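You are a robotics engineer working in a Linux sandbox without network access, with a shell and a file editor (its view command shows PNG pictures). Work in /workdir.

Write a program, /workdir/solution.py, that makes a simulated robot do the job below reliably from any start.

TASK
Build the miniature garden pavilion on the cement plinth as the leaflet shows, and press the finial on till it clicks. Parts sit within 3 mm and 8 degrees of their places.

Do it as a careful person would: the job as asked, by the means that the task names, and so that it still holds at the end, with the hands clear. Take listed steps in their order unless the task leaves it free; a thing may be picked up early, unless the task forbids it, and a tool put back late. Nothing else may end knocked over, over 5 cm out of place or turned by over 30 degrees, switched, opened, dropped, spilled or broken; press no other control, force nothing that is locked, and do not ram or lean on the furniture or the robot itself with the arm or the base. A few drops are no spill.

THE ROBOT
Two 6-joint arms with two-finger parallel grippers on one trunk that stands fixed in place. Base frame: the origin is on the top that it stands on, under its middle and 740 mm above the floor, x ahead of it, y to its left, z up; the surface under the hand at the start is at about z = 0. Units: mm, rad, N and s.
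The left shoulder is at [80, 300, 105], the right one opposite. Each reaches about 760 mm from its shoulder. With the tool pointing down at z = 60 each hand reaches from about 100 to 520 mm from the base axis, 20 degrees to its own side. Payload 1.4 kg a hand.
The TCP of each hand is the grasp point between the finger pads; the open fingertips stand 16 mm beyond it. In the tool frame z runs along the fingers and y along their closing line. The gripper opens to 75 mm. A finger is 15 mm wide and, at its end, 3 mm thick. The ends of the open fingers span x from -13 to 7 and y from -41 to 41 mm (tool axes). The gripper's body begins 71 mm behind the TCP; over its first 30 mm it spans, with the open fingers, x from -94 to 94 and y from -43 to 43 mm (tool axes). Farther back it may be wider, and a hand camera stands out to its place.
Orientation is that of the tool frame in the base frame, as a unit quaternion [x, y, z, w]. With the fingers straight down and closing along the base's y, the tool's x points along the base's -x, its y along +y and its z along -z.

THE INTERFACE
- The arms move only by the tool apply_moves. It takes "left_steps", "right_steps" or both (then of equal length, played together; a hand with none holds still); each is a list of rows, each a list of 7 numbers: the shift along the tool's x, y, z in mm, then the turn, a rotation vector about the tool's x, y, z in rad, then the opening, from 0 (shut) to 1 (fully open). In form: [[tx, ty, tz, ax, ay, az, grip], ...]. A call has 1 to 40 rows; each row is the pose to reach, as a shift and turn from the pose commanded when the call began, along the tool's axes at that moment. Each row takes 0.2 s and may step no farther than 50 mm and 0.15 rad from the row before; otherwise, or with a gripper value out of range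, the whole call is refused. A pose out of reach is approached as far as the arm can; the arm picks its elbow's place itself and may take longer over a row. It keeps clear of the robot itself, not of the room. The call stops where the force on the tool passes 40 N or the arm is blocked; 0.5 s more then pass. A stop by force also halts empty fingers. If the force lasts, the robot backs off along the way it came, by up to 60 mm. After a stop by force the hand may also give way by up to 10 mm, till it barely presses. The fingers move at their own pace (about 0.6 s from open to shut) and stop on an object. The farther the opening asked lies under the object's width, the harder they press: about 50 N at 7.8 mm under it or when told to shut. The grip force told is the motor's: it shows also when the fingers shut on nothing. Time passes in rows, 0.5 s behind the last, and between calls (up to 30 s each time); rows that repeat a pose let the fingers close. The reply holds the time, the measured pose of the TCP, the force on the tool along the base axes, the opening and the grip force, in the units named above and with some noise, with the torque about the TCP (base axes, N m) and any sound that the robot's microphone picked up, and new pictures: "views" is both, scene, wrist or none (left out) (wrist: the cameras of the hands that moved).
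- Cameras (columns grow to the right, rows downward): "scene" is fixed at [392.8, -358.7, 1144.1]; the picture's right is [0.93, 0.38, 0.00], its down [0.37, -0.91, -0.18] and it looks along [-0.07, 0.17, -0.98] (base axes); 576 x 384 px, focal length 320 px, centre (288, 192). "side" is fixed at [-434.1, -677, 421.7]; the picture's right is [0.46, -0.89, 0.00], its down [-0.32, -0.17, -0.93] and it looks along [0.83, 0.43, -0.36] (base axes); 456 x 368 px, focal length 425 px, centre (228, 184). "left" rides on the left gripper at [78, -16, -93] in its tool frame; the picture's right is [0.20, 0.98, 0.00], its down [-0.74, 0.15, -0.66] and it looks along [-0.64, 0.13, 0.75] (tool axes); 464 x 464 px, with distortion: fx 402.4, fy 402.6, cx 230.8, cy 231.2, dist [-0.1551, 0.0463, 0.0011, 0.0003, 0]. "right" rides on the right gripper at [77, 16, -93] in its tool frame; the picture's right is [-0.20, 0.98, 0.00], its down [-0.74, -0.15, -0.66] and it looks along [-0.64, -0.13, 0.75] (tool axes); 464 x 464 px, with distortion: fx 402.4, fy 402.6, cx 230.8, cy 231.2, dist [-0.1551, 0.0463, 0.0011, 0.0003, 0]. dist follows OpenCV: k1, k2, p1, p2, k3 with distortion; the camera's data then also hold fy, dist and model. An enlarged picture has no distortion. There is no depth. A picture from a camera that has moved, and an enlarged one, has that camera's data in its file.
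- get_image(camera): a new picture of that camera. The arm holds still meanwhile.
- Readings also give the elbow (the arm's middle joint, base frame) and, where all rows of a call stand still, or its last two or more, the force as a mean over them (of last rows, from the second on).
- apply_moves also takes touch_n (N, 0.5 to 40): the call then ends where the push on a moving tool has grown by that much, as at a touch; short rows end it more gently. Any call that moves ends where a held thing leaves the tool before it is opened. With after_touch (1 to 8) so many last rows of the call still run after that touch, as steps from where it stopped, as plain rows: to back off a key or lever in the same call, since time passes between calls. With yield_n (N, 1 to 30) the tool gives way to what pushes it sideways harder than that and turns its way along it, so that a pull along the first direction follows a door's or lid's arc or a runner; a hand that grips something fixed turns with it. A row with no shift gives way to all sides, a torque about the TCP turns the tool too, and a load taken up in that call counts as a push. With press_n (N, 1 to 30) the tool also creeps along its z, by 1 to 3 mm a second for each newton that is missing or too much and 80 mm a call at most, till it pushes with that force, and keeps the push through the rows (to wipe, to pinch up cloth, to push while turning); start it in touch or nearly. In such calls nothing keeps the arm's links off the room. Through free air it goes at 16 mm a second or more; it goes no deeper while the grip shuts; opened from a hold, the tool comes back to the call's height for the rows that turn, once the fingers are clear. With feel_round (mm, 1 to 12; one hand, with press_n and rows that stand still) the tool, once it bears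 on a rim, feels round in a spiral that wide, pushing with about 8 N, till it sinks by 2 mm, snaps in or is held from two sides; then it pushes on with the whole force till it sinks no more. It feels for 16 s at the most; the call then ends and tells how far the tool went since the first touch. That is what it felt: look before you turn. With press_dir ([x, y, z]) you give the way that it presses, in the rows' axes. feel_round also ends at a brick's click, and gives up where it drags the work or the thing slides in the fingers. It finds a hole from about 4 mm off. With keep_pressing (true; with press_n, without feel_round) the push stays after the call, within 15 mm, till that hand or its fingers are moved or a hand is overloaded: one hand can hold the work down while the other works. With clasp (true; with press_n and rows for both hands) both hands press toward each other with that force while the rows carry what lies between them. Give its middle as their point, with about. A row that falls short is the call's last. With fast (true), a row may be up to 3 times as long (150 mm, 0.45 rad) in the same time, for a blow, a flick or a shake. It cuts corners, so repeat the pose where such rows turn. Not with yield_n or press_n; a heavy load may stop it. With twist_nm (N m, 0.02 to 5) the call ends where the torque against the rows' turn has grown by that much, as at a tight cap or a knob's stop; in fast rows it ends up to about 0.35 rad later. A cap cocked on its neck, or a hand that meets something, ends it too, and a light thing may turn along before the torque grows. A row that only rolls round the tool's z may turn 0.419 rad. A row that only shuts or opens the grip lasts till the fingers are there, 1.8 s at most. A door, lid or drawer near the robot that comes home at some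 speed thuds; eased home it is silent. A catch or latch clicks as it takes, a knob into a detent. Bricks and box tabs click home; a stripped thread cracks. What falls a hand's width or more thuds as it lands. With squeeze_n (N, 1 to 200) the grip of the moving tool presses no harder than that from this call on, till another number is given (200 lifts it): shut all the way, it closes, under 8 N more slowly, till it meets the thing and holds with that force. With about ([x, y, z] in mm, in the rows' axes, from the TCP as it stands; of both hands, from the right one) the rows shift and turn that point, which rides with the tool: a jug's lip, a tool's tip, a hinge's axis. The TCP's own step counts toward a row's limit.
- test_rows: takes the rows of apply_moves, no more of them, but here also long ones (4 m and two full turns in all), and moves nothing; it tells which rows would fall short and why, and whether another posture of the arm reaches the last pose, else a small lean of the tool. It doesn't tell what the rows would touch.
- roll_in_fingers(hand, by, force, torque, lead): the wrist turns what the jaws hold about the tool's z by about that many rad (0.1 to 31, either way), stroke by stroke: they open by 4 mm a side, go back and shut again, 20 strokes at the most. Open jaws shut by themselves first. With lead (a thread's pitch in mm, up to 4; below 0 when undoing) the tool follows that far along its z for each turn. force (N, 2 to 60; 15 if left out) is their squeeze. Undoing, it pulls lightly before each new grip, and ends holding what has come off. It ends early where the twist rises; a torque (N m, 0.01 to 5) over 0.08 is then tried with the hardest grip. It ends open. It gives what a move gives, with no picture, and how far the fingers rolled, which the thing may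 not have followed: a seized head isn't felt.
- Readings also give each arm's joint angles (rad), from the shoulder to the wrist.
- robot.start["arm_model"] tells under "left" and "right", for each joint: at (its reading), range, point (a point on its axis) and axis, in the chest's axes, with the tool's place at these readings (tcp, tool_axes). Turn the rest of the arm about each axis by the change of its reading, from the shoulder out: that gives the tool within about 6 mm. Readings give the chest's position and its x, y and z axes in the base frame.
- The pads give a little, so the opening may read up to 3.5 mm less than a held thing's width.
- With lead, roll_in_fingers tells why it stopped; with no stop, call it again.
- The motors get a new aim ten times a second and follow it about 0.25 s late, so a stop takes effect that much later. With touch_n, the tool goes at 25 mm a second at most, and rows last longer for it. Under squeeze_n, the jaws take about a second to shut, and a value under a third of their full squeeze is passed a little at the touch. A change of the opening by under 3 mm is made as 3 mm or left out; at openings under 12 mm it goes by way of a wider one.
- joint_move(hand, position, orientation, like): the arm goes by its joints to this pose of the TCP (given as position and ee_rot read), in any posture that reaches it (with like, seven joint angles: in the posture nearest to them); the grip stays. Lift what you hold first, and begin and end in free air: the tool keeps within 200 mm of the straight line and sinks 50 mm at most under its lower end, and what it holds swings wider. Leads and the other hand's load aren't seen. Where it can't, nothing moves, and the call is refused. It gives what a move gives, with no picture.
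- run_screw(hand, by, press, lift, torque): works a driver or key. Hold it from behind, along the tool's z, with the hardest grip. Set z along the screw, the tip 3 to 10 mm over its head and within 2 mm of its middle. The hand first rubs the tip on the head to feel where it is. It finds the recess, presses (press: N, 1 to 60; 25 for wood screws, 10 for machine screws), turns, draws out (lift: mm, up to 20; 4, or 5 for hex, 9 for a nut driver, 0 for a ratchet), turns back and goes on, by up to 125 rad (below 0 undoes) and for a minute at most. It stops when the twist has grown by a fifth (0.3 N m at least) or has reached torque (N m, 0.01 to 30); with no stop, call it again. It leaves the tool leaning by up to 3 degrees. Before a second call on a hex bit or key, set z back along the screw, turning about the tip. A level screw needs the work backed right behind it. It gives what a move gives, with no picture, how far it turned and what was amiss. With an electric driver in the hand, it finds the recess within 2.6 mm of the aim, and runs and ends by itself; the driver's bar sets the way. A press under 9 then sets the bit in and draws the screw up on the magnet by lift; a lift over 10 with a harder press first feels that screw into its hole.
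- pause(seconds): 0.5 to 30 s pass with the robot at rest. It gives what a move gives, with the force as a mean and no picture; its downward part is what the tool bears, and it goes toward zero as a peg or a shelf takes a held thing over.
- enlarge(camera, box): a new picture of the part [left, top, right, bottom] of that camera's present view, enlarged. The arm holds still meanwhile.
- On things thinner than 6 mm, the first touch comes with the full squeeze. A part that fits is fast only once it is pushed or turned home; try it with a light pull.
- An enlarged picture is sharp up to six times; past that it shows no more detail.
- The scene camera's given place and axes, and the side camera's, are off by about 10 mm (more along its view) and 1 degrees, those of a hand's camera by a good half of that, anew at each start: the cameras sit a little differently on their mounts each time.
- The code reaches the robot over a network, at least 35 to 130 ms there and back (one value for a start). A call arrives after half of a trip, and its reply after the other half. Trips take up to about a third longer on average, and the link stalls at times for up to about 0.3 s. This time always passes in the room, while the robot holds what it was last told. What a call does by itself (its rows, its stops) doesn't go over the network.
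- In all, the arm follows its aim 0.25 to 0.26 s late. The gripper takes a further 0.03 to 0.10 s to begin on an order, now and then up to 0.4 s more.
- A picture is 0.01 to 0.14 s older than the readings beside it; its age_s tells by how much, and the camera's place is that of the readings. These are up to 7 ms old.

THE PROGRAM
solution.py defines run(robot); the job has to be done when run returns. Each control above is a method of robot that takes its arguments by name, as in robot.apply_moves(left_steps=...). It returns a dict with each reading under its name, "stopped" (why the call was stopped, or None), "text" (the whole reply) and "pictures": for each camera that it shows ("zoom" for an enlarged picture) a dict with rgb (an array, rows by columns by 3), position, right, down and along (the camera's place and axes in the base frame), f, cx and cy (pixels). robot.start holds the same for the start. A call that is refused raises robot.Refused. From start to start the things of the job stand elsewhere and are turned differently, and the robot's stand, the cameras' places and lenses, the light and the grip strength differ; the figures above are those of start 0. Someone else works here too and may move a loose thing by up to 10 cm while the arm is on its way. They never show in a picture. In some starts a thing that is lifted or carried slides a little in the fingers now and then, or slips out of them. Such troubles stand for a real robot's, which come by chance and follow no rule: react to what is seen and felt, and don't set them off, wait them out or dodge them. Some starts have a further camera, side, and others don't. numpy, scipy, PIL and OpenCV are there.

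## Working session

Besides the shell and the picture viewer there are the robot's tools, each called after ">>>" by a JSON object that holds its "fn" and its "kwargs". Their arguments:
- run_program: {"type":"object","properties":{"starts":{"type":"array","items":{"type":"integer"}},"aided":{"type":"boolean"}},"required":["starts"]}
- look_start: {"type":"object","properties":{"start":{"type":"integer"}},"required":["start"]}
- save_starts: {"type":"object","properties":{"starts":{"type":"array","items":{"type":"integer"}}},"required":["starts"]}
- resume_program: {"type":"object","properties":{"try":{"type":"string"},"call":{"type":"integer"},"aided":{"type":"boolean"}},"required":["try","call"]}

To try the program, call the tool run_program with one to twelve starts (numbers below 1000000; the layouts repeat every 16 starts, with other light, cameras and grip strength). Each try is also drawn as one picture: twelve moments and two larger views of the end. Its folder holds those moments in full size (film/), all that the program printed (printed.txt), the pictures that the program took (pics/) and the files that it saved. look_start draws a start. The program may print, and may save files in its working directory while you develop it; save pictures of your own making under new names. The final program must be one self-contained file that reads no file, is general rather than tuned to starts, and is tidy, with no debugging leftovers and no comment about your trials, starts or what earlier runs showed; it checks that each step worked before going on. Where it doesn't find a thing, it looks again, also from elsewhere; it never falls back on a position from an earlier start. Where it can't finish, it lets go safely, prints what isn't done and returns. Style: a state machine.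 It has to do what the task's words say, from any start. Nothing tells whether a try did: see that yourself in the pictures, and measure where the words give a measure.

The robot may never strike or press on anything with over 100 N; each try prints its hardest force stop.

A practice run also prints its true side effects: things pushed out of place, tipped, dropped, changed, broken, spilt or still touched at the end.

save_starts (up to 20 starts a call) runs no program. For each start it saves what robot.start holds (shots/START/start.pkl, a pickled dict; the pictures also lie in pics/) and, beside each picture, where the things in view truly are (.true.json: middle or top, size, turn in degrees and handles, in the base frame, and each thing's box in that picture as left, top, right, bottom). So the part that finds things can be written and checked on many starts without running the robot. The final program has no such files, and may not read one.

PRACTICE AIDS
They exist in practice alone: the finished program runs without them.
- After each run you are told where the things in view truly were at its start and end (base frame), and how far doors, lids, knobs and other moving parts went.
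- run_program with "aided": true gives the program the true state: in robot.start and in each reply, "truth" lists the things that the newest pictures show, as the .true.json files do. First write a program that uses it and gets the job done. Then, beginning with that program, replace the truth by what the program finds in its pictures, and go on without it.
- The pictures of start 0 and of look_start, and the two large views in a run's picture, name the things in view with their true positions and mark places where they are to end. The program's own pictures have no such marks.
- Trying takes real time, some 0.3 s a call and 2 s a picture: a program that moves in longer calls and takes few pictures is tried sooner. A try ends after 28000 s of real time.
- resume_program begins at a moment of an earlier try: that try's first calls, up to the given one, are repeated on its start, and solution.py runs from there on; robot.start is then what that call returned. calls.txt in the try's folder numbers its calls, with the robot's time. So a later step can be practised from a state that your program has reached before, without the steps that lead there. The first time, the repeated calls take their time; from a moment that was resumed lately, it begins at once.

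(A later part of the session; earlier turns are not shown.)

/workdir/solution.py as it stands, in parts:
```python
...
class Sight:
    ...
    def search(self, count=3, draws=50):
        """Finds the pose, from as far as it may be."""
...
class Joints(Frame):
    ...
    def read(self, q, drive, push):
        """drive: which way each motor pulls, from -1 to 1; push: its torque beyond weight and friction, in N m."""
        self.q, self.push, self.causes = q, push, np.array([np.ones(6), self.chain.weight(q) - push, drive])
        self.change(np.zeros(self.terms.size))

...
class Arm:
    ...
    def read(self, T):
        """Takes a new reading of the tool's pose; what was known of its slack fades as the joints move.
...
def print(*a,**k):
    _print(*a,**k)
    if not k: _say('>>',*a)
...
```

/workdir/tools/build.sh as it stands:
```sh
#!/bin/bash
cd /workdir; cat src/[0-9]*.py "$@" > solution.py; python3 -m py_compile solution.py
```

```bash
cd /workdir; tools/build.sh; python3 - <<'EOF'
import ast,re,collections
s=open('solution.py').read();t=ast.parse(s)
words=collections.Counter(re.findall(r'[A-Za-z_]\w*',s))
for n in ast.walk(t):
    names=[]
    if isinstance(n,(ast.FunctionDef,ast.ClassDef)): names=[n.name]
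    elif isinstance(n,ast.Name) and isinstance(n.ctx,ast.Store): names=[n.id]
    elif isinstance(n,ast.Attribute) and isinstance(n.ctx,ast.Store): names=[n.attr]
    elif isinstance(n,ast.alias): names=[n.asname or n.name]
    for k in names:
        if words[k]<2: print('unused',k,n.lineno)
print(max(map(len,s.split('\n'))), [l for l in s.split('\n') if re.search(r'\btrial runs|start \d|debug|TODO|earlier run',l)])
EOF
head -30 solution.py; grep -c "print(" solution.py; cp solution.py old/solution_070.py; cp -r src old/src_070
```

```text
155 []
"""Builds the miniature garden pavilion on its plinth, in the leaflet's order, and presses the finial on.

All things are found by fitting their shapes to the cameras' pictures, and the same fits tell how the soft arms
stand off their readings. The states of Job, at the end of this file, follow each other like this:

    at first        fold_arms > survey (> sweep) > choose; calibrate before an arm's first errand
    for each part   choose > pick > reach > grasp > bring > post_watcher (> pass_tier) > hover > dip
                    > sink (> press) > release > check; after a miss, withdraw > hover; to grasp anew, set_down
    if need be      judge_plinth > hook > pull, before the posts go in
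    after trouble   recover > trace (a fallen part) or survey; a panel that lies flat is first stood on end in its holder
    at last         put_away > report
"""

import re
from functools import cached_property, lru_cache
from itertools import islice, product
from operator import itemgetter

import cv2
import numpy as np
from scipy.spatial import ConvexHull, distance_matrix
from scipy.spatial.transform import Rotation

# ----------------------------------------------------------------------------
# Poses: 4x4 matrices, mm and rad. A small change of pose is (shift, turn).
# ----------------------------------------------------------------------------

X, Y, Z = np.eye(3)
DEG = np.pi / 180

5
```

>>> {"fn": "run_program", "kwargs": {"starts": [214,215,216,217,218,219,220,221]}}

```text
start 214: the program ran to its end; ended at 1340 s after 1076 calls; force stops 0; side effects: none; picture: runs/070_start214/film.png
truly, at the start (base frame, mm): cement plinth middle [309.0, -80.0, 15.0], turned -5.0 degrees; step block middle [544.0, -131.0, 10.0], turned 65.0 degrees; miniature table middle [337.0, -460.0, 19.0], turned 96.0 degrees; drum stool middle [456.0, -112.0, 13.0], turned 112.0 degrees; drum stool middle [369.0, -560.0, 13.0], turned 109.0 degrees; grooved post middle [222.0, 251.0, 56.0], turned -87.0 degrees; grooved post middle [226.0, 191.0, 56.0], turned -87.0 degrees; grooved post middle [229.0, 131.0, 56.0], turned -87.0 degrees; grooved post middle [232.0, 72.0, 56.0], turned -87.0 degrees; low railing middle [274.0, 219.0, 22.0], turned -87.0 degrees; low railing middle [280.0, 109.0, 22.0], turned -87.0 degrees; lattice screen middle [319.0, 166.0, 41.0], turned -87.0 degrees; beam frame middle [439.0, 123.0, 6.0], turned -166.0 degrees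; large roof middle [391.0, -327.0, 32.0], turned -101.0 degrees; small roof middle [143.0, -430.0, 25.0], turned -110.0 degrees; finial middle [531.0, -416.0, 7.0], turned 61.0 degrees
truly, at the end (base frame, mm): cement plinth middle [309.0, -80.0, 15.0], turned -5.0 degrees; step block middle [302.0, -152.0, 17.0], turned -5.0 degrees; miniature table middle [310.0, -61.0, 37.0], turned 160.0 degrees; drum stool middle [279.0, -76.0, 31.0], turned 56.0 degrees; drum stool middle [337.0, -82.0, 31.0], turned -166.0 degrees; grooved post middle [264.0, -11.0, 68.0], turned 175.0 degrees; grooved post middle [356.0, -119.0, 68.0], turned 175.0 degrees; grooved post middle [364.0, -19.0, 68.0], turned 175.0 degrees; low railing middle [359.0, -69.0, 46.0], turned -95.0 degrees; low railing middle [260.0, -60.0, 46.0], turned -95.0 degrees; lattice screen middle [314.0, -15.0, 65.0], turned -5.0 degrees; beam frame middle [310.0, -64.0, 116.0], turned 175.0 degrees; large roof middle [311.0, -64.0, 146.0], turned -5.0 degrees; small roof middle [310.0, -65.0, 196.0], turned 175.0 degrees; finial middle [310.0, -65.0, 225.0], turned -114.0 degrees
The step block is in its place.
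The drum stool is in its place.
The drum stool is in its place.
The miniature table is in its place.
The grooved post is in its place.
The grooved post is in its place.
The grooved post is in its place.
The grooved post is in its place.
The lattice screen is in its place.
The low railing is in its place.
The low railing is in its place.
The beam frame is in its place.
The large roof is in its place.
The small roof is in its place.
The finial is in its place.
The pavilion is built, and the finial has clicked on.

start 215: the program ran to its end; ended at 1522 s after 1009 calls; force stops 0; side effects: none; picture: runs/070_start215/film.png
truly, at the start (base frame, mm): cement plinth middle [411.0, -75.0, 15.0], turned -96.0 degrees; step block middle [205.0, 16.0, 10.0], turned -164.0 degrees; miniature table middle [162.0, -341.0, 19.0], turned 64.0 degrees; drum stool middle [325.0, -233.0, 13.0], turned 107.0 degrees; drum stool middle [439.0, -465.0, 13.0], turned 80.0 degrees; grooved post middle [200.0, 276.0, 56.0], turned -92.0 degrees; grooved post middle [198.0, 216.0, 56.0], turned -92.0 degrees; grooved post middle [196.0, 156.0, 56.0], turned -92.0 degrees; grooved post middle [194.0, 96.0, 56.0], turned -92.0 degrees; low railing middle [249.0, 240.0, 22.0], turned -92.0 degrees; low railing middle [245.0, 130.0, 22.0], turned -92.0 degrees; lattice screen middle [289.0, 183.0, 41.0], turned -92.0 degrees; beam frame middle [425.0, 212.0, 6.0], turned 122.0 degrees; large roof middle [372.0, -346.0, 32.0], turned -96.0 degrees; small roof middle [313.0, -522.0, 25.0], turned -118.0 degrees; finial middle [550.0, -195.0, 7.0], turned -75.0 degrees
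truly, at the end (base frame, mm): cement plinth middle [411.0, -74.0, 15.0], turned -96.0 degrees; step block middle [339.0, -67.0, 17.0], turned -96.0 degrees; miniature table middle [430.0, -76.0, 37.0], turned -87.0 degrees; drum stool middle [414.0, -45.0, 31.0], turned 66.0 degrees; drum stool middle [409.0, -103.0, 31.0], turned 148.0 degrees; grooved post middle [371.0, -120.0, 68.0], turned 174.0 degrees; grooved post middle [381.0, -21.0, 68.0], turned -96.0 degrees; grooved post middle [481.0, -31.0, 68.0], turned 174.0 degrees; low railing middle [421.0, -126.0, 46.0], turned 174.0 degrees; lattice screen middle [476.0, -81.0, 65.0], turned -96.0 degrees; beam frame middle [426.0, -76.0, 116.0], turned 84.0 degrees; large roof middle [427.0, -75.0, 146.0], turned -96.0 degrees; small roof middle [426.0, -75.0, 196.0], turned -96.0 degrees; finial middle [426.0, -75.0, 225.0], turned -158.0 degrees
The step block is in its place.
The drum stool is in its place.
The drum stool is in its place.
The miniature table is in its place.
The grooved post is in its place.
The grooved post is in its place.
The grooved post is in its place.
The grooved post is in its place.
The lattice screen is in its place.
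The low railing is in its place.
The low railing is in its place.
The beam frame is in its place.
The large roof is in its place.
The small roof is in its place.
The finial is in its place.
The pavilion is built, and the finial has clicked on.

start 216: the program ran to its end; ended at 1443 s after 954 calls; force stops 0; side effects: none; picture: runs/070_start216/film.png
truly, at the start (base frame, mm): cement plinth middle [402.0, -193.0, 15.0], turned -175.0 degrees; step block middle [222.0, -165.0, 10.0], turned 115.0 degrees; miniature table middle [194.0, -375.0, 19.0], turned 17.0 degrees; drum stool middle [105.0, -503.0, 13.0], turned -144.0 degrees; drum stool middle [218.0, -551.0, 13.0], turned 16.0 degrees; grooved post middle [230.0, 162.0, 56.0], turned -95.0 degrees; grooved post middle [225.0, 102.0, 56.0], turned -95.0 degrees; grooved post middle [220.0, 43.0, 56.0], turned -95.0 degrees; grooved post middle [216.0, -17.0, 56.0], turned -95.0 degrees; low railing middle [277.0, 123.0, 22.0], turned -95.0 degrees; low railing middle [268.0, 14.0, 22.0], turned -95.0 degrees; lattice screen middle [314.0, 65.0, 41.0], turned -95.0 degrees; beam frame middle [450.0, 113.0, 6.0], turned 153.0 degrees; large roof middle [604.0, -370.0, 32.0], turned 73.0 degrees; small roof middle [342.0, -549.0, 25.0], turned -36.0 degrees; finial middle [449.0, -332.0, 7.0], turned 75.0 degrees
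truly, at the end (base frame, mm): cement plinth middle [402.0, -193.0, 15.0], turned -175.0 degrees; step block middle [396.0, -121.0, 17.0], turned -175.0 degrees; miniature table middle [403.0, -212.0, 37.0], turned 104.0 degrees; drum stool middle [373.0, -197.0, 31.0], turned 35.0 degrees; drum stool middle [431.0, -192.0, 31.0], turned 39.0 degrees; grooved post middle [358.0, -262.0, 68.0], turned -175.0 degrees; grooved post middle [350.0, -162.0, 68.0], turned -175.0 degrees; grooved post middle [458.0, -254.0, 68.0], turned -175.0 degrees; grooved post middle [449.0, -154.0, 68.0], turned -175.0 degrees; low railing middle [353.0, -212.0, 46.0], turned -85.0 degrees; low railing middle [453.0, -204.0, 46.0], turned -85.0 degrees; lattice screen middle [408.0, -258.0, 65.0], turned -175.0 degrees; beam frame middle [404.0, -208.0, 116.0], turned 95.0 degrees; large roof middle [405.0, -208.0, 146.0], turned 95.0 degrees; small roof middle [405.0, -208.0, 196.0], turned 5.0 degrees; finial middle [405.0, -208.0, 225.0], turned 168.0 degrees
The step block is in its place.
The drum stool is in its place.
The miniature table is in its place.
The drum stool is in its place.
The grooved post is in its place.
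The grooved post is in its place.
The grooved post is in its place.
The grooved post is in its place.
The lattice screen is in its place.
withdraw: the right arm was stopped: row 12 (row 12: joint 4 at its end (1 is at the shoulder); short by 4.0 mm and 0.0 rad)
The low railing is in its place.
The low railing is in its place.
The beam frame is in its place.
The large roof is in its place.
The small roof is in its place.
The finial is in its place.
The pavilion is built, and the finial has clicked on.

start 217: the program ran to its end; ended at 1322 s after 873 calls; force stops 0; side effects: none; picture: runs/070_start217/film.png
truly, at the start (base frame, mm): cement plinth middle [416.0, -223.0, 15.0], turned 85.0 degrees; step block middle [231.0, -293.0, 10.0], turned 1.0 degrees; miniature table middle [244.0, -209.0, 19.0], turned 102.0 degrees; drum stool middle [499.0, -475.0, 13.0], turned 4.0 degrees; drum stool middle [507.0, -550.0, 13.0], turned -53.0 degrees; grooved post middle [109.0, 77.0, 56.0], turned -58.0 degrees; grooved post middle [141.0, 26.0, 56.0], turned -58.0 degrees; grooved post middle [172.0, -25.0, 56.0], turned -58.0 degrees; grooved post middle [204.0, -76.0, 56.0], turned -58.0 degrees; low railing middle [170.0, 73.0, 22.0], turned -58.0 degrees; low railing middle [228.0, -20.0, 22.0], turned -58.0 degrees; lattice screen middle [234.0, 49.0, 41.0], turned -58.0 degrees; beam frame middle [424.0, -24.0, 6.0], turned -73.0 degrees; large roof middle [341.0, -474.0, 32.0], turned -16.0 degrees; small roof middle [177.0, -534.0, 25.0], turned 76.0 degrees; finial middle [613.0, -528.0, 7.0], turned -117.0 degrees
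truly, at the end (base frame, mm): cement plinth middle [416.0, -223.0, 15.0], turned 85.0 degrees; step block middle [488.0, -230.0, 17.0], turned 85.0 degrees; miniature table middle [397.0, -221.0, 37.0], turned -150.0 degrees; drum stool middle [412.0, -252.0, 31.0], turned 56.0 degrees; drum stool middle [417.0, -194.0, 31.0], turned 10.0 degrees; grooved post middle [347.0, -267.0, 68.0], turned 175.0 degrees; grooved post middle [356.0, -167.0, 68.0], turned 175.0 degrees; grooved post middle [446.0, -276.0, 68.0], turned -95.0 degrees; grooved post middle [455.0, -176.0, 68.0], turned -95.0 degrees; low railing middle [397.0, -271.0, 46.0], turned 175.0 degrees; low railing middle [406.0, -172.0, 46.0], turned 175.0 degrees; lattice screen middle [351.0, -217.0, 65.0], turned -95.0 degrees; large roof middle [401.0, -222.0, 146.0], turned -5.0 degrees; small roof middle [400.0, -222.0, 196.0], turned 175.0 degrees; finial middle [400.0, -222.0, 225.0], turned 133.0 degrees
The step block is in its place.
The drum stool is in its place.
The drum stool is in its place.
The miniature table is in its place.
The grooved post is in its place.
The grooved post is in its place.
The grooved post is in its place.
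The grooved post is in its place.
The lattice screen is in its place.
The low railing is in its place.
The low railing is in its place.
The beam frame is in its place.
The large roof is in its place.
The small roof is in its place.
The finial is in its place.
The pavilion is built, and the finial has clicked on.

start 218: the program ran to its end; ended at 1362 s after 1191 calls; force stops 0; side effects: none; picture: runs/070_start218/film.png
truly, at the start (base frame, mm): cement plinth middle [495.0, 204.0, 15.0], turned 179.0 degrees; step block middle [286.0, 204.0, 10.0], turned -126.0 degrees; miniature table middle [368.0, 269.0, 19.0], turned 80.0 degrees; drum stool middle [210.0, 125.0, 13.0], turned -75.0 degrees; drum stool middle [198.0, -138.0, 13.0], turned -96.0 degrees; grooved post middle [165.0, 543.0, 56.0], turned -97.0 degrees; grooved post middle [158.0, 483.0, 56.0], turned -97.0 degrees; grooved post middle [151.0, 424.0, 56.0], turned -97.0 degrees; grooved post middle [144.0, 364.0, 56.0], turned -97.0 degrees; low railing middle [211.0, 502.0, 22.0], turned -97.0 degrees; low railing middle [198.0, 393.0, 22.0], turned -97.0 degrees; lattice screen middle [246.0, 443.0, 41.0], turned -97.0 degrees; beam frame middle [369.0, 429.0, 6.0], turned -17.0 degrees; large roof middle [466.0, -31.0, 32.0], turned 32.0 degrees; small roof middle [122.0, 142.0, 25.0], turned -148.0 degrees; finial middle [310.0, 75.0, 7.0], turned -40.0 degrees
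truly, at the end (base frame, mm): cement plinth middle [469.0, 208.0, 15.0], turned -174.0 degrees; step block middle [462.0, 279.0, 17.0], turned -174.0 degrees; miniature table middle [471.0, 189.0, 37.0], turned 81.0 degrees; drum stool middle [441.0, 204.0, 31.0], turned 28.0 degrees; grooved post middle [526.0, 148.0, 68.0], turned -174.0 degrees; grooved post middle [515.0, 247.0, 68.0], turned -174.0 degrees; grooved post middle [426.0, 138.0, 68.0], turned -174.0 degrees; grooved post middle [416.0, 237.0, 68.0], turned 6.0 degrees; low railing middle [421.0, 187.0, 46.0], turned 96.0 degrees; low railing middle [520.0, 197.0, 46.0], turned 96.0 degrees; lattice screen middle [476.0, 143.0, 65.0], turned -174.0 degrees; beam frame middle [471.0, 192.0, 116.0], turned 6.0 degrees; large roof middle [472.0, 192.0, 146.0], turned 96.0 degrees; small roof middle [471.0, 192.0, 196.0], turned 6.0 degrees; finial middle [471.0, 192.0, 225.0], turned 167.0 degrees
The step block is in its place.
The drum stool is in its place.
The drum stool is in its place.
The miniature table is in its place.
The grooved post is in its place.
The grooved post is in its place.
The grooved post is in its place.
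The grooved post is in its place.
The lattice screen is in its place.
The low railing is in its place.
The low railing is in its place.
The beam frame is in its place.
The large roof is in its place.
The small roof is in its place.
The finial is in its place.
The pavilion is built, and the finial has clicked on.

start 219: the program ran to its end; ended at 1400 s after 1017 calls; force stops 0; side effects: none; picture: runs/070_start219/film.png
truly, at the start (base frame, mm): cement plinth middle [488.0, -225.0, 15.0], turned -4.0 degrees; step block middle [328.0, -163.0, 10.0], turned 146.0 degrees; miniature table middle [193.0, -271.0, 19.0], turned 98.0 degrees; drum stool middle [399.0, -441.0, 13.0], turned 169.0 degrees; drum stool middle [334.0, -596.0, 13.0], turned -3.0 degrees; grooved post middle [165.0, 117.0, 56.0], turned -57.0 degrees; grooved post middle [197.0, 66.0, 56.0], turned -57.0 degrees; grooved post middle [230.0, 16.0, 56.0], turned -57.0 degrees; grooved post middle [262.0, -35.0, 56.0], turned -57.0 degrees; low railing middle [226.0, 114.0, 22.0], turned -57.0 degrees; low railing middle [285.0, 22.0, 22.0], turned -57.0 degrees; lattice screen middle [291.0, 91.0, 41.0], turned -57.0 degrees; beam frame middle [452.0, 60.0, 6.0], turned 84.0 degrees; large roof middle [535.0, -521.0, 32.0], turned 112.0 degrees; small roof middle [186.0, -424.0, 25.0], turned 74.0 degrees; finial middle [258.0, -627.0, 7.0], turned 56.0 degrees
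truly, at the end (base frame, mm): cement plinth middle [482.0, -238.0, 15.0], turned -24.0 degrees; step block middle [454.0, -304.0, 17.0], turned -24.0 degrees; miniature table middle [490.0, -221.0, 37.0], turned 112.0 degrees; drum stool middle [456.0, -225.0, 31.0], turned 28.0 degrees; grooved post middle [423.0, -250.0, 68.0], turned 156.0 degrees; grooved post middle [514.0, -290.0, 68.0], turned 156.0 degrees; grooved post middle [464.0, -158.0, 68.0], turned -114.0 degrees; grooved post middle [555.0, -199.0, 68.0], turned -114.0 degrees; low railing middle [444.0, -204.0, 46.0], turned -114.0 degrees; low railing middle [534.0, -245.0, 46.0], turned -114.0 degrees; lattice screen middle [510.0, -179.0, 65.0], turned 156.0 degrees; beam frame middle [489.0, -224.0, 116.0], turned 66.0 degrees; large roof middle [489.0, -224.0, 146.0], turned 156.0 degrees; small roof middle [489.0, -224.0, 196.0], turned 156.0 degrees; finial middle [489.0, -224.0, 225.0], turned -179.0 degrees
The step block is in its place.
The drum stool is in its place.
The miniature table is in its place.
The drum stool is in its place.
The grooved post is in its place.
The grooved post is in its place.
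The grooved post is in its place.
The grooved post is in its place.
The lattice screen is in its place.
The low railing is in its place.
The low railing is in its place.
The beam frame is in its place.
The large roof is in its place.
The small roof is in its place.
The finial is in its place.
The pavilion is built, and the finial has clicked on.

start 220: the program ran to its end; ended at 1198 s after 823 calls; force stops 0; side effects: none; picture: runs/070_start220/film.png
truly, at the start (base frame, mm): cement plinth middle [406.0, -209.0, 15.0], turned -4.0 degrees; step block middle [255.0, -486.0, 10.0], turned 60.0 degrees; miniature table middle [272.0, -254.0, 19.0], turned -131.0 degrees; drum stool middle [168.0, -619.0, 13.0], turned -43.0 degrees; drum stool middle [177.0, -427.0, 13.0], turned -173.0 degrees; grooved post middle [150.0, 130.0, 56.0], turned -80.0 degrees; grooved post middle [160.0, 71.0, 56.0], turned -80.0 degrees; grooved post middle [171.0, 12.0, 56.0], turned -80.0 degrees; grooved post middle [181.0, -47.0, 56.0], turned -80.0 degrees; low railing middle [205.0, 105.0, 22.0], turned -80.0 degrees; low railing middle [224.0, -4.0, 22.0], turned -80.0 degrees; lattice screen middle [256.0, 58.0, 41.0], turned -80.0 degrees; beam frame middle [434.0, 105.0, 6.0], turned -68.0 degrees; large roof middle [417.0, -410.0, 32.0], turned -88.0 degrees; small roof middle [621.0, -477.0, 25.0], turned -15.0 degrees; finial middle [173.0, -530.0, 7.0], turned -74.0 degrees
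truly, at the end (base frame, mm): cement plinth middle [406.0, -209.0, 15.0], turned -4.0 degrees; step block middle [401.0, -281.0, 17.0], turned -4.0 degrees; miniature table middle [408.0, -191.0, 37.0], turned -126.0 degrees; grooved post middle [354.0, -240.0, 68.0], turned 176.0 degrees; grooved post middle [362.0, -140.0, 68.0], turned 176.0 degrees; grooved post middle [461.0, -148.0, 68.0], turned 176.0 degrees; grooved post middle [454.0, -247.0, 68.0], turned 176.0 degrees; low railing middle [458.0, -197.0, 46.0], turned -95.0 degrees; lattice screen middle [412.0, -144.0, 65.0], turned 175.0 degrees; beam frame middle [408.0, -193.0, 116.0], turned -94.0 degrees; large roof middle [408.0, -193.0, 146.0], turned -94.0 degrees; small roof middle [408.0, -194.0, 196.0], turned -4.0 degrees; finial middle [408.0, -194.0, 225.0], turned -151.0 degrees
The step block is in its place.
The drum stool is in its place.
The drum stool is in its place.
The miniature table is in its place.
The grooved post is in its place.
The grooved post is in its place.
The grooved post is in its place.
The grooved post is in its place.
The lattice screen is in its place.
The low railing is in its place.
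The low railing is in its place.
The beam frame is in its place.
The large roof is in its place.
The small roof is in its place.
The finial is in its place.
The pavilion is built, and the finial has clicked on.

start 221: the program ran to its end; ended at 1454 s after 1115 calls; force stops 0; side effects: none; picture: runs/070_start221/film.png
truly, at the start (base frame, mm): cement plinth middle [353.0, -99.0, 15.0], turned -101.0 degrees; step block middle [202.0, -372.0, 10.0], turned 133.0 degrees; miniature table middle [200.0, -219.0, 19.0], turned 52.0 degrees; drum stool middle [537.0, -457.0, 13.0], turned -172.0 degrees; drum stool middle [188.0, -454.0, 13.0], turned -177.0 degrees; grooved post middle [174.0, 230.0, 56.0], turned -76.0 degrees; grooved post middle [188.0, 171.0, 56.0], turned -76.0 degrees; grooved post middle [202.0, 113.0, 56.0], turned -76.0 degrees; grooved post middle [216.0, 55.0, 56.0], turned -76.0 degrees; low railing middle [231.0, 207.0, 22.0], turned -76.0 degrees; low railing middle [257.0, 101.0, 22.0], turned -76.0 degrees; lattice screen middle [284.0, 164.0, 41.0], turned -76.0 degrees; beam frame middle [443.0, 134.0, 6.0], turned -59.0 degrees; large roof middle [414.0, -315.0, 32.0], turned -88.0 degrees; small roof middle [295.0, -464.0, 25.0], turned -80.0 degrees; finial middle [541.0, -253.0, 7.0], turned -136.0 degrees
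truly, at the end (base frame, mm): cement plinth middle [353.0, -99.0, 15.0], turned -101.0 degrees; step block middle [282.0, -85.0, 17.0], turned -101.0 degrees; miniature table middle [371.0, -103.0, 37.0], turned 91.0 degrees; grooved post middle [309.0, -141.0, 68.0], turned 169.0 degrees; grooved post middle [408.0, -160.0, 68.0], turned 169.0 degrees; grooved post middle [328.0, -43.0, 68.0], turned -101.0 degrees; grooved post middle [427.0, -62.0, 68.0], turned 169.0 degrees; low railing middle [359.0, -150.0, 46.0], turned 169.0 degrees; low railing middle [378.0, -52.0, 46.0], turned 169.0 degrees; lattice screen middle [417.0, -111.0, 65.0], turned -101.0 degrees; beam frame middle [368.0, -101.0, 116.0], turned -101.0 degrees; large roof middle [369.0, -101.0, 146.0], turned -101.0 degrees; small roof middle [369.0, -101.0, 196.0], turned -101.0 degrees; finial middle [369.0, -101.0, 225.0], turned 156.0 degrees
The step block is in its place.
The drum stool is in its place.
The drum stool is in its place.
The miniature table is in its place.
The grooved post is in its place.
The grooved post is in its place.
The grooved post is in its place.
The grooved post is in its place.
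The lattice screen is in its place.
The low railing is in its place.
The low railing is in its place.
hover: the left arm was stopped: row 6 (row 6: joint 4 at its end (1 is at the shoulder); short by 4.0 mm and 0.0 rad)
recover: it found no way there; nothing moved
The beam frame is in its place.
The large roof is in its place.
The small roof is in its place.
The finial is in its place.
The pavilion is built, and the finial has clicked on.
```

```bash
cd /workdir; ls runs/070_start214; cat > tools/measure.py <<'EOF'
"""reads lines 'N: <truth at the end>' on stdin; prints the worst offsets from the places"""
import sys,re,numpy as np
P={'step block':[(0,-87.2,17)],'miniature table':[(0,4,37)],'drum stool':[(-29,-14,31),(29,-14,31)],'grooved post':[(x,y,68) for x in(-50,50) for y in(-50,50)],
'low railing':[(-50,0,46),(50,0,46)],'lattice screen':[(0,50,65)],'beam frame':[(0,0,116)],'large roof':[(0,0,146)],'small roof':[(0,0,196)],'finial':[(0,0,225)]}
for l in sys.stdin:
    if not l.strip(): continue
    T=[(n.strip(),np.array(eval(p)),float(a)) for n,p,a in re.findall(r'([a-z ]+) middle (\[.*?\]), turned (\S+) degrees',l)]
    _,c,a=T[0];r=np.radians(a);R=np.array([[np.cos(r),-np.sin(r),0],[np.sin(r),np.cos(r),0],[0,0,1]]);o=[];w=0
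    for n,p,b in T[1:]:
        if n not in P: continue
        q=(p-c*[1,1,0])@R-[0,15,0];o.append((min(np.linalg.norm(q-x) for x in P[n]),n))
        if n not in('miniature table','drum stool','finial'): w=max(w,abs((b-a+45)%90-45))
    print(l.split(':')[0],len(o),'of 15 listed; worst %.1f mm (%s),'%max(o),w,'deg')
EOF
python3 tools/measure.py <<'EOF'
214: cement plinth middle [309.0, -80.0, 15.0], turned -5.0 degrees; step block middle [302.0, -152.0, 17.0], turned -5.0 degrees; miniature table middle [310.0, -61.0, 37.0], turned 160.0 degrees; drum stool middle [279.0, -76.0, 31.0], turned 56.0 degrees; drum stool middle [337.0, -82.0, 31.0], turned -166.0 degrees; grooved post middle [264.0, -11.0, 68.0], turned 175.0 degrees; grooved post middle [356.0, -119.0, 68.0], turned 175.0 degrees; grooved post middle [364.0, -19.0, 68.0], turned 175.0 degrees; low railing middle [359.0, -69.0, 46.0], turned -95.0 degrees; low railing middle [260.0, -60.0, 46.0], turned -95.0 degrees; lattice screen middle [314.0, -15.0, 65.0], turned -5.0 degrees; beam frame middle [310.0, -64.0, 116.0], turned 175.0 degrees; large roof middle [311.0, -64.0, 146.0], turned -5.0 degrees; small roof middle [310.0, -65.0, 196.0], turned 175.0 degrees; finial middle [310.0, -65.0, 225.0], turned -114.0 degrees
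215: cement plinth middle [411.0, -74.0, 15.0], turned -96.0 degrees; step block middle [339.0, -67.0, 17.0], turned -96.0 degrees; miniature table middle [430.0, -76.0, 37.0], turned -87.0 degrees; drum stool middle [414.0, -45.0, 31.0], turned 66.0 degrees; drum stool middle [409.0, -103.0, 31.0], turned 148.0 degrees; grooved post middle [371.0, -120.0, 68.0], turned 174.0 degrees; grooved post middle [381.0, -21.0, 68.0], turned -96.0 degrees; grooved post middle [481.0, -31.0, 68.0], turned 174.0 degrees; low railing middle [421.0, -126.0, 46.0], turned 174.0 degrees; lattice screen middle [476.0, -81.0, 65.0], turned -96.0 degrees; beam frame middle [426.0, -76.0, 116.0], turned 84.0 degrees; large roof middle [427.0, -75.0, 146.0], turned -96.0 degrees; small roof middle [426.0, -75.0, 196.0], turned -96.0 degrees; finial middle [426.0, -75.0, 225.0], turned -158.0 degrees
216: cement plinth middle [402.0, -193.0, 15.0], turned -175.0 degrees; step block middle [396.0, -121.0, 17.0], turned -175.0 degrees; miniature table middle [403.0, -212.0, 37.0], turned 104.0 degrees; drum stool middle [373.0, -197.0, 31.0], turned 35.0 degrees; drum stool middle [431.0, -192.0, 31.0], turned 39.0 degrees; grooved post middle [358.0, -262.0, 68.0], turned -175.0 degrees; grooved post middle [350.0, -162.0, 68.0], turned -175.0 degrees; grooved post middle [458.0, -254.0, 68.0], turned -175.0 degrees; grooved post middle [449.0, -154.0, 68.0], turned -175.0 degrees; low railing middle [353.0, -212.0, 46.0], turned -85.0 degrees; low railing middle [453.0, -204.0, 46.0], turned -85.0 degrees; lattice screen middle [408.0, -258.0, 65.0], turned -175.0 degrees; beam frame middle [404.0, -208.0, 116.0], turned 95.0 degrees; large roof middle [405.0, -208.0, 146.0], turned 95.0 degrees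; small roof middle [405.0, -208.0, 196.0], turned 5.0 degrees; finial middle [405.0, -208.0, 225.0], turned 168.0 degrees
217: cement plinth middle [416.0, -223.0, 15.0], turned 85.0 degrees; step block middle [488.0, -230.0, 17.0], turned 85.0 degrees; miniature table middle [397.0, -221.0, 37.0], turned -150.0 degrees; drum stool middle [412.0, -252.0, 31.0], turned 56.0 degrees; drum stool middle [417.0, -194.0, 31.0], turned 10.0 degrees; grooved post middle [347.0, -267.0, 68.0], turned 175.0 degrees; grooved post middle [356.0, -167.0, 68.0], turned 175.0 degrees; grooved post middle [446.0, -276.0, 68.0], turned -95.0 degrees; grooved post middle [455.0, -176.0, 68.0], turned -95.0 degrees; low railing middle [397.0, -271.0, 46.0], turned 175.0 degrees; low railing middle [406.0, -172.0, 46.0], turned 175.0 degrees; lattice screen middle [351.0, -217.0, 65.0], turned -95.0 degrees; large roof middle [401.0, -222.0, 146.0], turned -5.0 degrees; small roof middle [400.0, -222.0, 196.0], turned 175.0 degrees; finial middle [400.0, -222.0, 225.0], turned 133.0 degrees
218: cement plinth middle [469.0, 208.0, 15.0], turned -174.0 degrees; step block middle [462.0, 279.0, 17.0], turned -174.0 degrees; miniature table middle [471.0, 189.0, 37.0], turned 81.0 degrees; drum stool middle [441.0, 204.0, 31.0], turned 28.0 degrees; grooved post middle [526.0, 148.0, 68.0], turned -174.0 degrees; grooved post middle [515.0, 247.0, 68.0], turned -174.0 degrees; grooved post middle [426.0, 138.0, 68.0], turned -174.0 degrees; grooved post middle [416.0, 237.0, 68.0], turned 6.0 degrees; low railing middle [421.0, 187.0, 46.0], turned 96.0 degrees; low railing middle [520.0, 197.0, 46.0], turned 96.0 degrees; lattice screen middle [476.0, 143.0, 65.0], turned -174.0 degrees; beam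 frame middle [471.0, 192.0, 116.0], turned 6.0 degrees; large roof middle [472.0, 192.0, 146.0], turned 96.0 degrees; small roof middle [471.0, 192.0, 196.0], turned 6.0 degrees; finial middle [471.0, 192.0, 225.0], turned 167.0 degrees
219: cement plinth middle [482.0, -238.0, 15.0], turned -24.0 degrees; step block middle [454.0, -304.0, 17.0], turned -24.0 degrees; miniature table middle [490.0, -221.0, 37.0], turned 112.0 degrees; drum stool middle [456.0, -225.0, 31.0], turned 28.0 degrees; grooved post middle [423.0, -250.0, 68.0], turned 156.0 degrees; grooved post middle [514.0, -290.0, 68.0], turned 156.0 degrees; grooved post middle [464.0, -158.0, 68.0], turned -114.0 degrees; grooved post middle [555.0, -199.0, 68.0], turned -114.0 degrees; low railing middle [444.0, -204.0, 46.0], turned -114.0 degrees; low railing middle [534.0, -245.0, 46.0], turned -114.0 degrees; lattice screen middle [510.0, -179.0, 65.0], turned 156.0 degrees; beam frame middle [489.0, -224.0, 116.0], turned 66.0 degrees; large roof middle [489.0, -224.0, 146.0], turned 156.0 degrees; small roof middle [489.0, -224.0, 196.0], turned 156.0 degrees; finial middle [489.0, -224.0, 225.0], turned -179.0 degrees
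220: cement plinth middle [406.0, -209.0, 15.0], turned -4.0 degrees; step block middle [401.0, -281.0, 17.0], turned -4.0 degrees; miniature table middle [408.0, -191.0, 37.0], turned -126.0 degrees; grooved post middle [354.0, -240.0, 68.0], turned 176.0 degrees; grooved post middle [362.0, -140.0, 68.0], turned 176.0 degrees; grooved post middle [461.0, -148.0, 68.0], turned 176.0 degrees; grooved post middle [454.0, -247.0, 68.0], turned 176.0 degrees; low railing middle [458.0, -197.0, 46.0], turned -95.0 degrees; lattice screen middle [412.0, -144.0, 65.0], turned 175.0 degrees; beam frame middle [408.0, -193.0, 116.0], turned -94.0 degrees; large roof middle [408.0, -193.0, 146.0], turned -94.0 degrees; small roof middle [408.0, -194.0, 196.0], turned -4.0 degrees; finial middle [408.0, -194.0, 225.0], turned -151.0 degrees
221: cement plinth middle [353.0, -99.0, 15.0], turned -101.0 degrees; step block middle [282.0, -85.0, 17.0], turned -101.0 degrees; miniature table middle [371.0, -103.0, 37.0], turned 91.0 degrees; grooved post middle [309.0, -141.0, 68.0], turned 169.0 degrees; grooved post middle [408.0, -160.0, 68.0], turned 169.0 degrees; grooved post middle [328.0, -43.0, 68.0], turned -101.0 degrees; grooved post middle [427.0, -62.0, 68.0], turned 169.0 degrees; low railing middle [359.0, -150.0, 46.0], turned 169.0 degrees; low railing middle [378.0, -52.0, 46.0], turned 169.0 degrees; lattice screen middle [417.0, -111.0, 65.0], turned -101.0 degrees; beam frame middle [368.0, -101.0, 116.0], turned -101.0 degrees; large roof middle [369.0, -101.0, 146.0], turned -101.0 degrees; small roof middle [369.0, -101.0, 196.0], turned -101.0 degrees; finial middle [369.0, -101.0, 225.0], turned 156.0 degrees
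EOF
cat src/45_arm*
```

```text
calls.txt
film
film.png
pics
printed.txt
solution.py
214 14 of 15 listed; worst 1.3 mm (drum stool), 0 deg
215 13 of 15 listed; worst 1.2 mm (large roof), 0 deg
216 15 of 15 listed; worst 1.7 mm (small roof), 0 deg
217 14 of 15 listed; worst 1.1 mm (small roof), 0 deg
218 14 of 15 listed; worst 1.8 mm (large roof), 0 deg
219 14 of 15 listed; worst 1.6 mm (lattice screen), 0 deg
220 12 of 15 listed; worst 1.5 mm (grooved post), 1.0 deg
221 13 of 15 listed; worst 1.5 mm (small roof), 0 deg


# ----------------------------------------------------------------------------
# Driving an arm whose joints are soft, stick, and stand off their readings.
# ----------------------------------------------------------------------------

class Trouble(Exception):
    """A step did not go as it should."""


class Joints(Frame):
    """The tool's pose as the joints give it. What is learnt is how far each joint stands from its reading:
    by a fixed angle, by its give under load, and by its backlash."""
    USUAL = np.array([[0, 0, 0, 0, 0, 0], [0, 0.04, 0.04, 0.4, 0.4, 0.4], [-0.12, -0.06, -0.06, -0.06, -0.06, -0.06]]) * DEG
    DOUBT = np.array([[1, 1.5, 1.5, 2, 2, 2], [0, 0.05, 0.05, 0.25, 0.25, 0.25], [0.12, 0.08, 0.08, 0.1, 0.1, 0.1]]) * DEG

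    def __init__(self, belief, parent, chain):
        super().__init__(belief, parent, np.eye(4), np.diag(self.DOUBT.ravel() ** 2))
        self.chain, self.terms = chain, self.USUAL
        self.read(*np.zeros((3, 6)))

    def read(self, q, drive, push):
        """drive: which way each motor pulls, from -1 to 1; push: its torque beyond weight and friction, in N m."""
        self.q, self.push, self.causes = q, push, np.array([np.ones(6), self.chain.weight(q) - push, drive])
        self.change(np.zeros(self.terms.size))

    def change(self, by):
        self.terms = self.terms + by.reshape(self.terms.shape)
        self.offsets = (self.terms * self.causes).sum(0)
        self.local = self.chain.forward(self.q + self.offsets)

    def own_rates(self):
        J = adjoint(pose(self.local[:3, :3].T)) @ self.chain.jacobian(self.q + self.offsets)
        return np.hstack([J * cause for cause in self.causes])


class Arm:
    HOME = np.array([0, -42, 110, -44, 90, 0]) * DEG
    FRICTION = np.array([0.35, 0.85, 1.2, 0.8, 0.7, 0.5]) * DEG
    STIFFNESS = np.array([100, 85, 85, 15, 15, 15]) * 1000.0
    FOLD = np.array([0, 0, 1, 1, 0, 0]) * DEG
    SLACK = spread(0.5, 0.12)

    def __init__(self, robot, belief, side, sounds):
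        self.robot, self.side, self.camera_side = robot, side, 1 if side == "right" else -1
        self.chain = Chain(robot.start, side)
        about_base = adjoint(pose(p=self.chain.base))
        self.stand = Frame(belief, None, np.eye(4), about_base @ spread((1, 1, 2), (0.9, 0.9, 0.3)) @ about_base.T)
        self.joints = Joints(belief, self.stand, self.chain)
        self.hand = Frame(belief, self.joints, np.eye(4), spread(2, 0.5))
        self.tool = Frame(belief, self.hand, np.eye(4), self.SLACK)
        self.aim, self.opening, self.held = np.array(robot.start[side + "_joint angles"])[JOINTS], FULL_GAP, None
        self.skew, self.sounds, self.trail, self.adrift = np.zeros(3), sounds, [self.aim], False
        self.note(robot.start)
        self.forget_lag()
        self.told_mount = inverse(self.chain.forward(self.q)) @ told_pose(robot.start["pictures"][side])
        self.camera = Camera(belief, self.tool, self.told_mount, spread((2.5, 3.5, 7), 0.3), robot.start["pictures"][side])

    @property
    def q(self):
        return self.joints.q

    def read(self, T):
        """Takes a new reading of the tool's pose; what was known of its slack fades as the joints move.
        Toward full stretch the pose tells little about the joints, and their own readings stand in."""
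        q = self.chain.solve(T)
        q = q if (np.abs(q - self.angles) < 5 * DEG).all() else self.angles
        lag = self.aim - q
        push = np.sign(lag) * np.maximum(np.abs(lag) - 1.4 * self.FRICTION, 0) * self.STIFFNESS / 1000
        moved = np.abs(q - self.q).max() / DEG + 10 * np.abs(push - self.joints.push).max()
        self.tool.fade(np.exp(-moved / 50 - 0.15 * min(moved, 1)), self.SLACK)
        self.joints.read(q, np.clip(lag / self.FRICTION, -1, 1), push)

    def listen(self, reply):
        self.sounds += re.findall("snap|click|pop", str(reply.get("heard")))

    def note(self, reply):
        self.reply, self.gap = reply, reply[self.side + "_finger_gap"]
        self.angles = np.array(reply[self.side + "_joint angles"])[JOINTS]
        self.listen(reply)
        by_joints = self.chain.forward(self.angles)[:3, :3]
        told = Rotation.from_quat(reply[self.side + "_ee_rot"]).as_matrix()
        self.read(pose(nearest_rotation(by_joints + told), reply[self.side + "_position"] + self.skew))

    def solve(self, T):
        """The joint readings at which the tool truly has the pose T."""
        return self.chain.solve(inverse(self.stand.T) @ T @ inverse(self.hand.local @ self.tool.local)) - self.joints.offsets

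    def tool_at(self, q):
        return self.stand.T @ self.chain.forward(q + self.joints.offsets) @ (self.hand.local @ self.tool.local)

    def bones(self, q):
        return carry(self.stand.T, self.chain.bones(q + self.joints.offsets))

    def balls(self, q):
        """Points that fill the arm and its hand, to within 45 mm."""
        hand = np.array([(x, y, z) for x, z in ((0, -10), (-60, -65), (0, -75)) for y in (-40, 40)] + [(75, 0, -100)])
        return np.concatenate([self.bones(q), carry(self.tool_at(q), hand)], -2)

    def load(self):
        """Points on what the hand holds, in its tool's frame."""
        return self.held and carry(self.held.local, self.held.shape.outline)

    def covers(self):
        """(shape, pose) of the hand and the arm, as they hide things from the other hand's camera."""
        return [(gripper_shape(round(self.gap)), self.tool.T), (Balls(np.vstack([self.bones(self.q), self.camera.T[:3, 3]]), 40), np.eye(4))]

    def picture(self, point=None, radius=np.inf):
        """A view from the hand's camera, of a ball or of all that it sees; enlarging takes the distortion out.
        The camera's place tells the tool's pose best, and skew keeps the other readings in line with it."""
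        seen = Z if point is None else carry(inverse(self.camera.T), point)
        reply = self.robot.enlarge(camera=self.side, box=box_around(self.robot.start["pictures"][self.side], seen, radius))
        self.listen(reply)
        picture = reply["pictures"]["zoom"]
        T = told_pose(picture) @ inverse(self.told_mount)
        self.skew = self.skew + 0.7 * np.clip((T - self.chain.forward(self.q))[:3, 3], -3, 3)
        self.read(T)
        return View(picture, self.camera)

    def within_reach(self, postures):
        if not np.isfinite(postures).all():
            raise Trouble(f"the {self.side} arm can't reach that far")
        return postures

    def rows(self, aims):
        """Joint aims as the robot takes them: as steps from the present aim."""
        origin = self.chain.forward(self.aim)
        return {self.side + "_steps": [[*gap(origin, T).tolist(), self.opening / FULL_GAP] for T in self.chain.forward(aims)]}

    def leeway(self, q):
        """Asks the robot by how many degrees, up to 5, elbow and wrist could fold beyond a posture."""
        aims = np.vstack([np.linspace(self.aim, q, 11)[1:], q + np.arange(1, 6)[:, None] * self.FOLD])
        short = re.search(r"short: row ([\d, ]+)", self.robot.test_rows(**self.rows(aims))["text"])
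        barred = [int(row) - 10 for row in re.findall(r"\d+", short[1])] if short else []
        return min([max(degrees - 1, 0) for degrees in barred if degrees >= 0], default=5)

    def play(self, aims):
        """Sends joint aims, one a row; returns why the robot stopped or fell short, or None.
        A stop sets the robot's aim to where the arm is; after falling short it pushes on as before."""
        aims = self.within_reach(np.vstack([self.aim, aims]))
        tools, rows = self.chain.forward(aims), []
        for k in range(1, len(aims)):
            step = gap(tools[k - 1], tools[k])
            rows += list(np.linspace(aims[k - 1], aims[k], int(max(length(step[:3]) / 45, length(step[3:]) / 0.135)) + 2)[1:])
        for first in range(0, len(rows), 40):
            batch = np.array(rows[first:first + 40])
            reply = self.robot.apply_moves(**self.rows(batch))
            short = next((reply[key] for key in reply if key.startswith(self.side + " hand out of reach")), None)
            stopped, self.adrift = reply["stopped"] or short, self.adrift or bool(short)
            self.trail += list(batch[:int(re.search(r"\d+", short)[0]) - 1] if short else batch[:0] if stopped else batch)
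            lag = 0 if reply["stopped"] else np.abs(self.aim - self.q) if short else np.inf
            angles = np.array(reply[self.side + "_joint angles"])[JOINTS]
            self.aim = np.clip(batch[-1], angles - lag, angles + lag)
            self.note(reply)
            if stopped:
                return stopped

    def play_through(self, aims):
        stopped = self.play(aims)
        if stopped:
            raise Trouble(f"the {self.side} arm was stopped: {stopped}")

    def lead(self, path, pace):
        """Aims for a joint path at pace mm a row, each ahead of its joint by as much as that is known to lag;
        and which way each joint moves last, or 0 if that is hardly at all."""
        path = self.within_reach(np.vstack([self.q, path]))
        steps = np.maximum(np.linalg.norm(np.diff(self.chain.forward(path)[:, :3, 3], axis=0), axis=1),
                           np.abs(np.diff(path, axis=0)).max(1) * 400)
        marks = np.r_[0, np.cumsum(steps + 1e-6)]
        at = np.linspace(0, marks[-1], int(marks[-1] / pace) + 2)
        path = np.stack([np.interp(at, marks, joint) for joint in path.T], 1)
        aims, ways, run = [], np.zeros(6), np.zeros(6)
        for before, q in zip(path, path[1:]):
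            now = np.where(np.abs(q - before) > 0.04 * DEG, np.sign(q - before), ways)
            ways, run = now, np.where(now == ways, run, 0) + np.abs(q - before)
            aims.append(q + (self.lag[1] * (1 + ways) + self.lag[-1] * (1 - ways)) / 2)
        return aims, ways * (run > 0.6 * DEG)

    def move(self, path, pace=40.0, rest=2):
        """Follows a joint path; if it rests for some rows at the end, it learns how far the joints lag."""
        aims, ways = self.lead(path, pace)
        self.play_through(aims + aims[-1:] * rest)
        for way, lag in self.lag.items() if rest else ():
            lag += 0.4 * (ways == way) * np.clip(self.aim - self.q - lag, -0.8 * DEG, 0.8 * DEG)

    def run_up(self, goal):
        """Comes to a posture with all joints from the same side each time, so that their lag repeats and is learnt."""
        J = self.chain.jacobian(goal)[:3]
        backs = np.array([(a, -1.3, b, c, d, 1) for a in (-0.7, 0.7) for b in (-1, 1) for c in (-1, 1) for d in (-1, 1)]) * DEG
        shifts = backs @ J.T
        back = backs[(np.linalg.norm(shifts[:, :2], axis=1) + 3 * np.maximum(7 - shifts[:, 2], 0)).argmin()]
        aims, aim = self.lead([goal + back], 6)[0], goal + np.where(back < 0, self.lag[1], self.lag[-1])
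        self.play_through(aims + aims[-1:] * 3 + [aim + back * part for part in (0.75, 0.5, 0.25, 0, 0, 0, 0, 0)])
        for lag in self.lag.values():
            lag += 0.4 * np.clip(goal - self.q, -0.8 * DEG, 0.8 * DEG)

    def jump(self, q):
        """Goes to a posture by the robot's own means, which also sets its aim for certain."""
        T = self.chain.forward(q)
        self.note(self.robot.joint_move(hand=self.side, position=T[:3, 3].tolist(), like=np.insert(q, 2, 0).tolist(),
                                        orientation=Rotation.from_matrix(T[:3, :3]).as_quat().tolist()))
        self.aim, self.adrift = q, False

    def anchor(self):
        """In free air: sets the robot's aim anew if it may have come apart from the one that is kept here."""
        if self.adrift or (np.abs(self.aim - self.angles) > self.FRICTION + 2.2 * DEG).any():
            self.jump(self.angles)
            self.forget_lag()

    def back_off(self):
        """After falling short: goes back a little along the way it came, and farther each time that this recurs."""
        if self.adrift:
            while len(self.trail) > 1 and np.abs(self.trail[-1] - self.aim).max() < 1.5 * DEG:
                self.trail.pop()
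            self.jump(self.trail.pop() if len(self.trail) > 1 else self.trail[0])

    def forget_lag(self):
        self.lag = {1: self.FRICTION.copy(), -1: -self.FRICTION}

    def lean(self, point, force):
        """How far the aim has to lie beyond the joints for the tool to put this force on a point."""
        return force @ self.chain.jacobian(self.q + self.joints.offsets, point)[:3] / self.STIFFNESS

    def strive(self, goal):
        """One step toward a posture against a load: the aim moves on by most of what is missing."""
        return self.play(self.aim + 0.8 * (goal - self.q) * np.array([[1 / 3], [2 / 3], [1], [1]]))

    def relax(self):
        """Eases the aim back to where the arm is, so that it neither pushes nor moves when the fingers open."""
        for _ in range(8):
            beyond = (np.abs(self.aim - self.q) - self.FRICTION).max() / DEG
            if beyond < 1.5 or self.play(np.linspace(self.aim, (self.aim + self.q) / 2, int(beyond) + 2)[1:]):
                break
        self.play(np.linspace(self.aim, self.q + (self.lag[1] + self.lag[-1]) / 2, 3)[1:])

    def grip(self, opening):
        self.opening = opening
        self.play([self.aim] * 3)
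```

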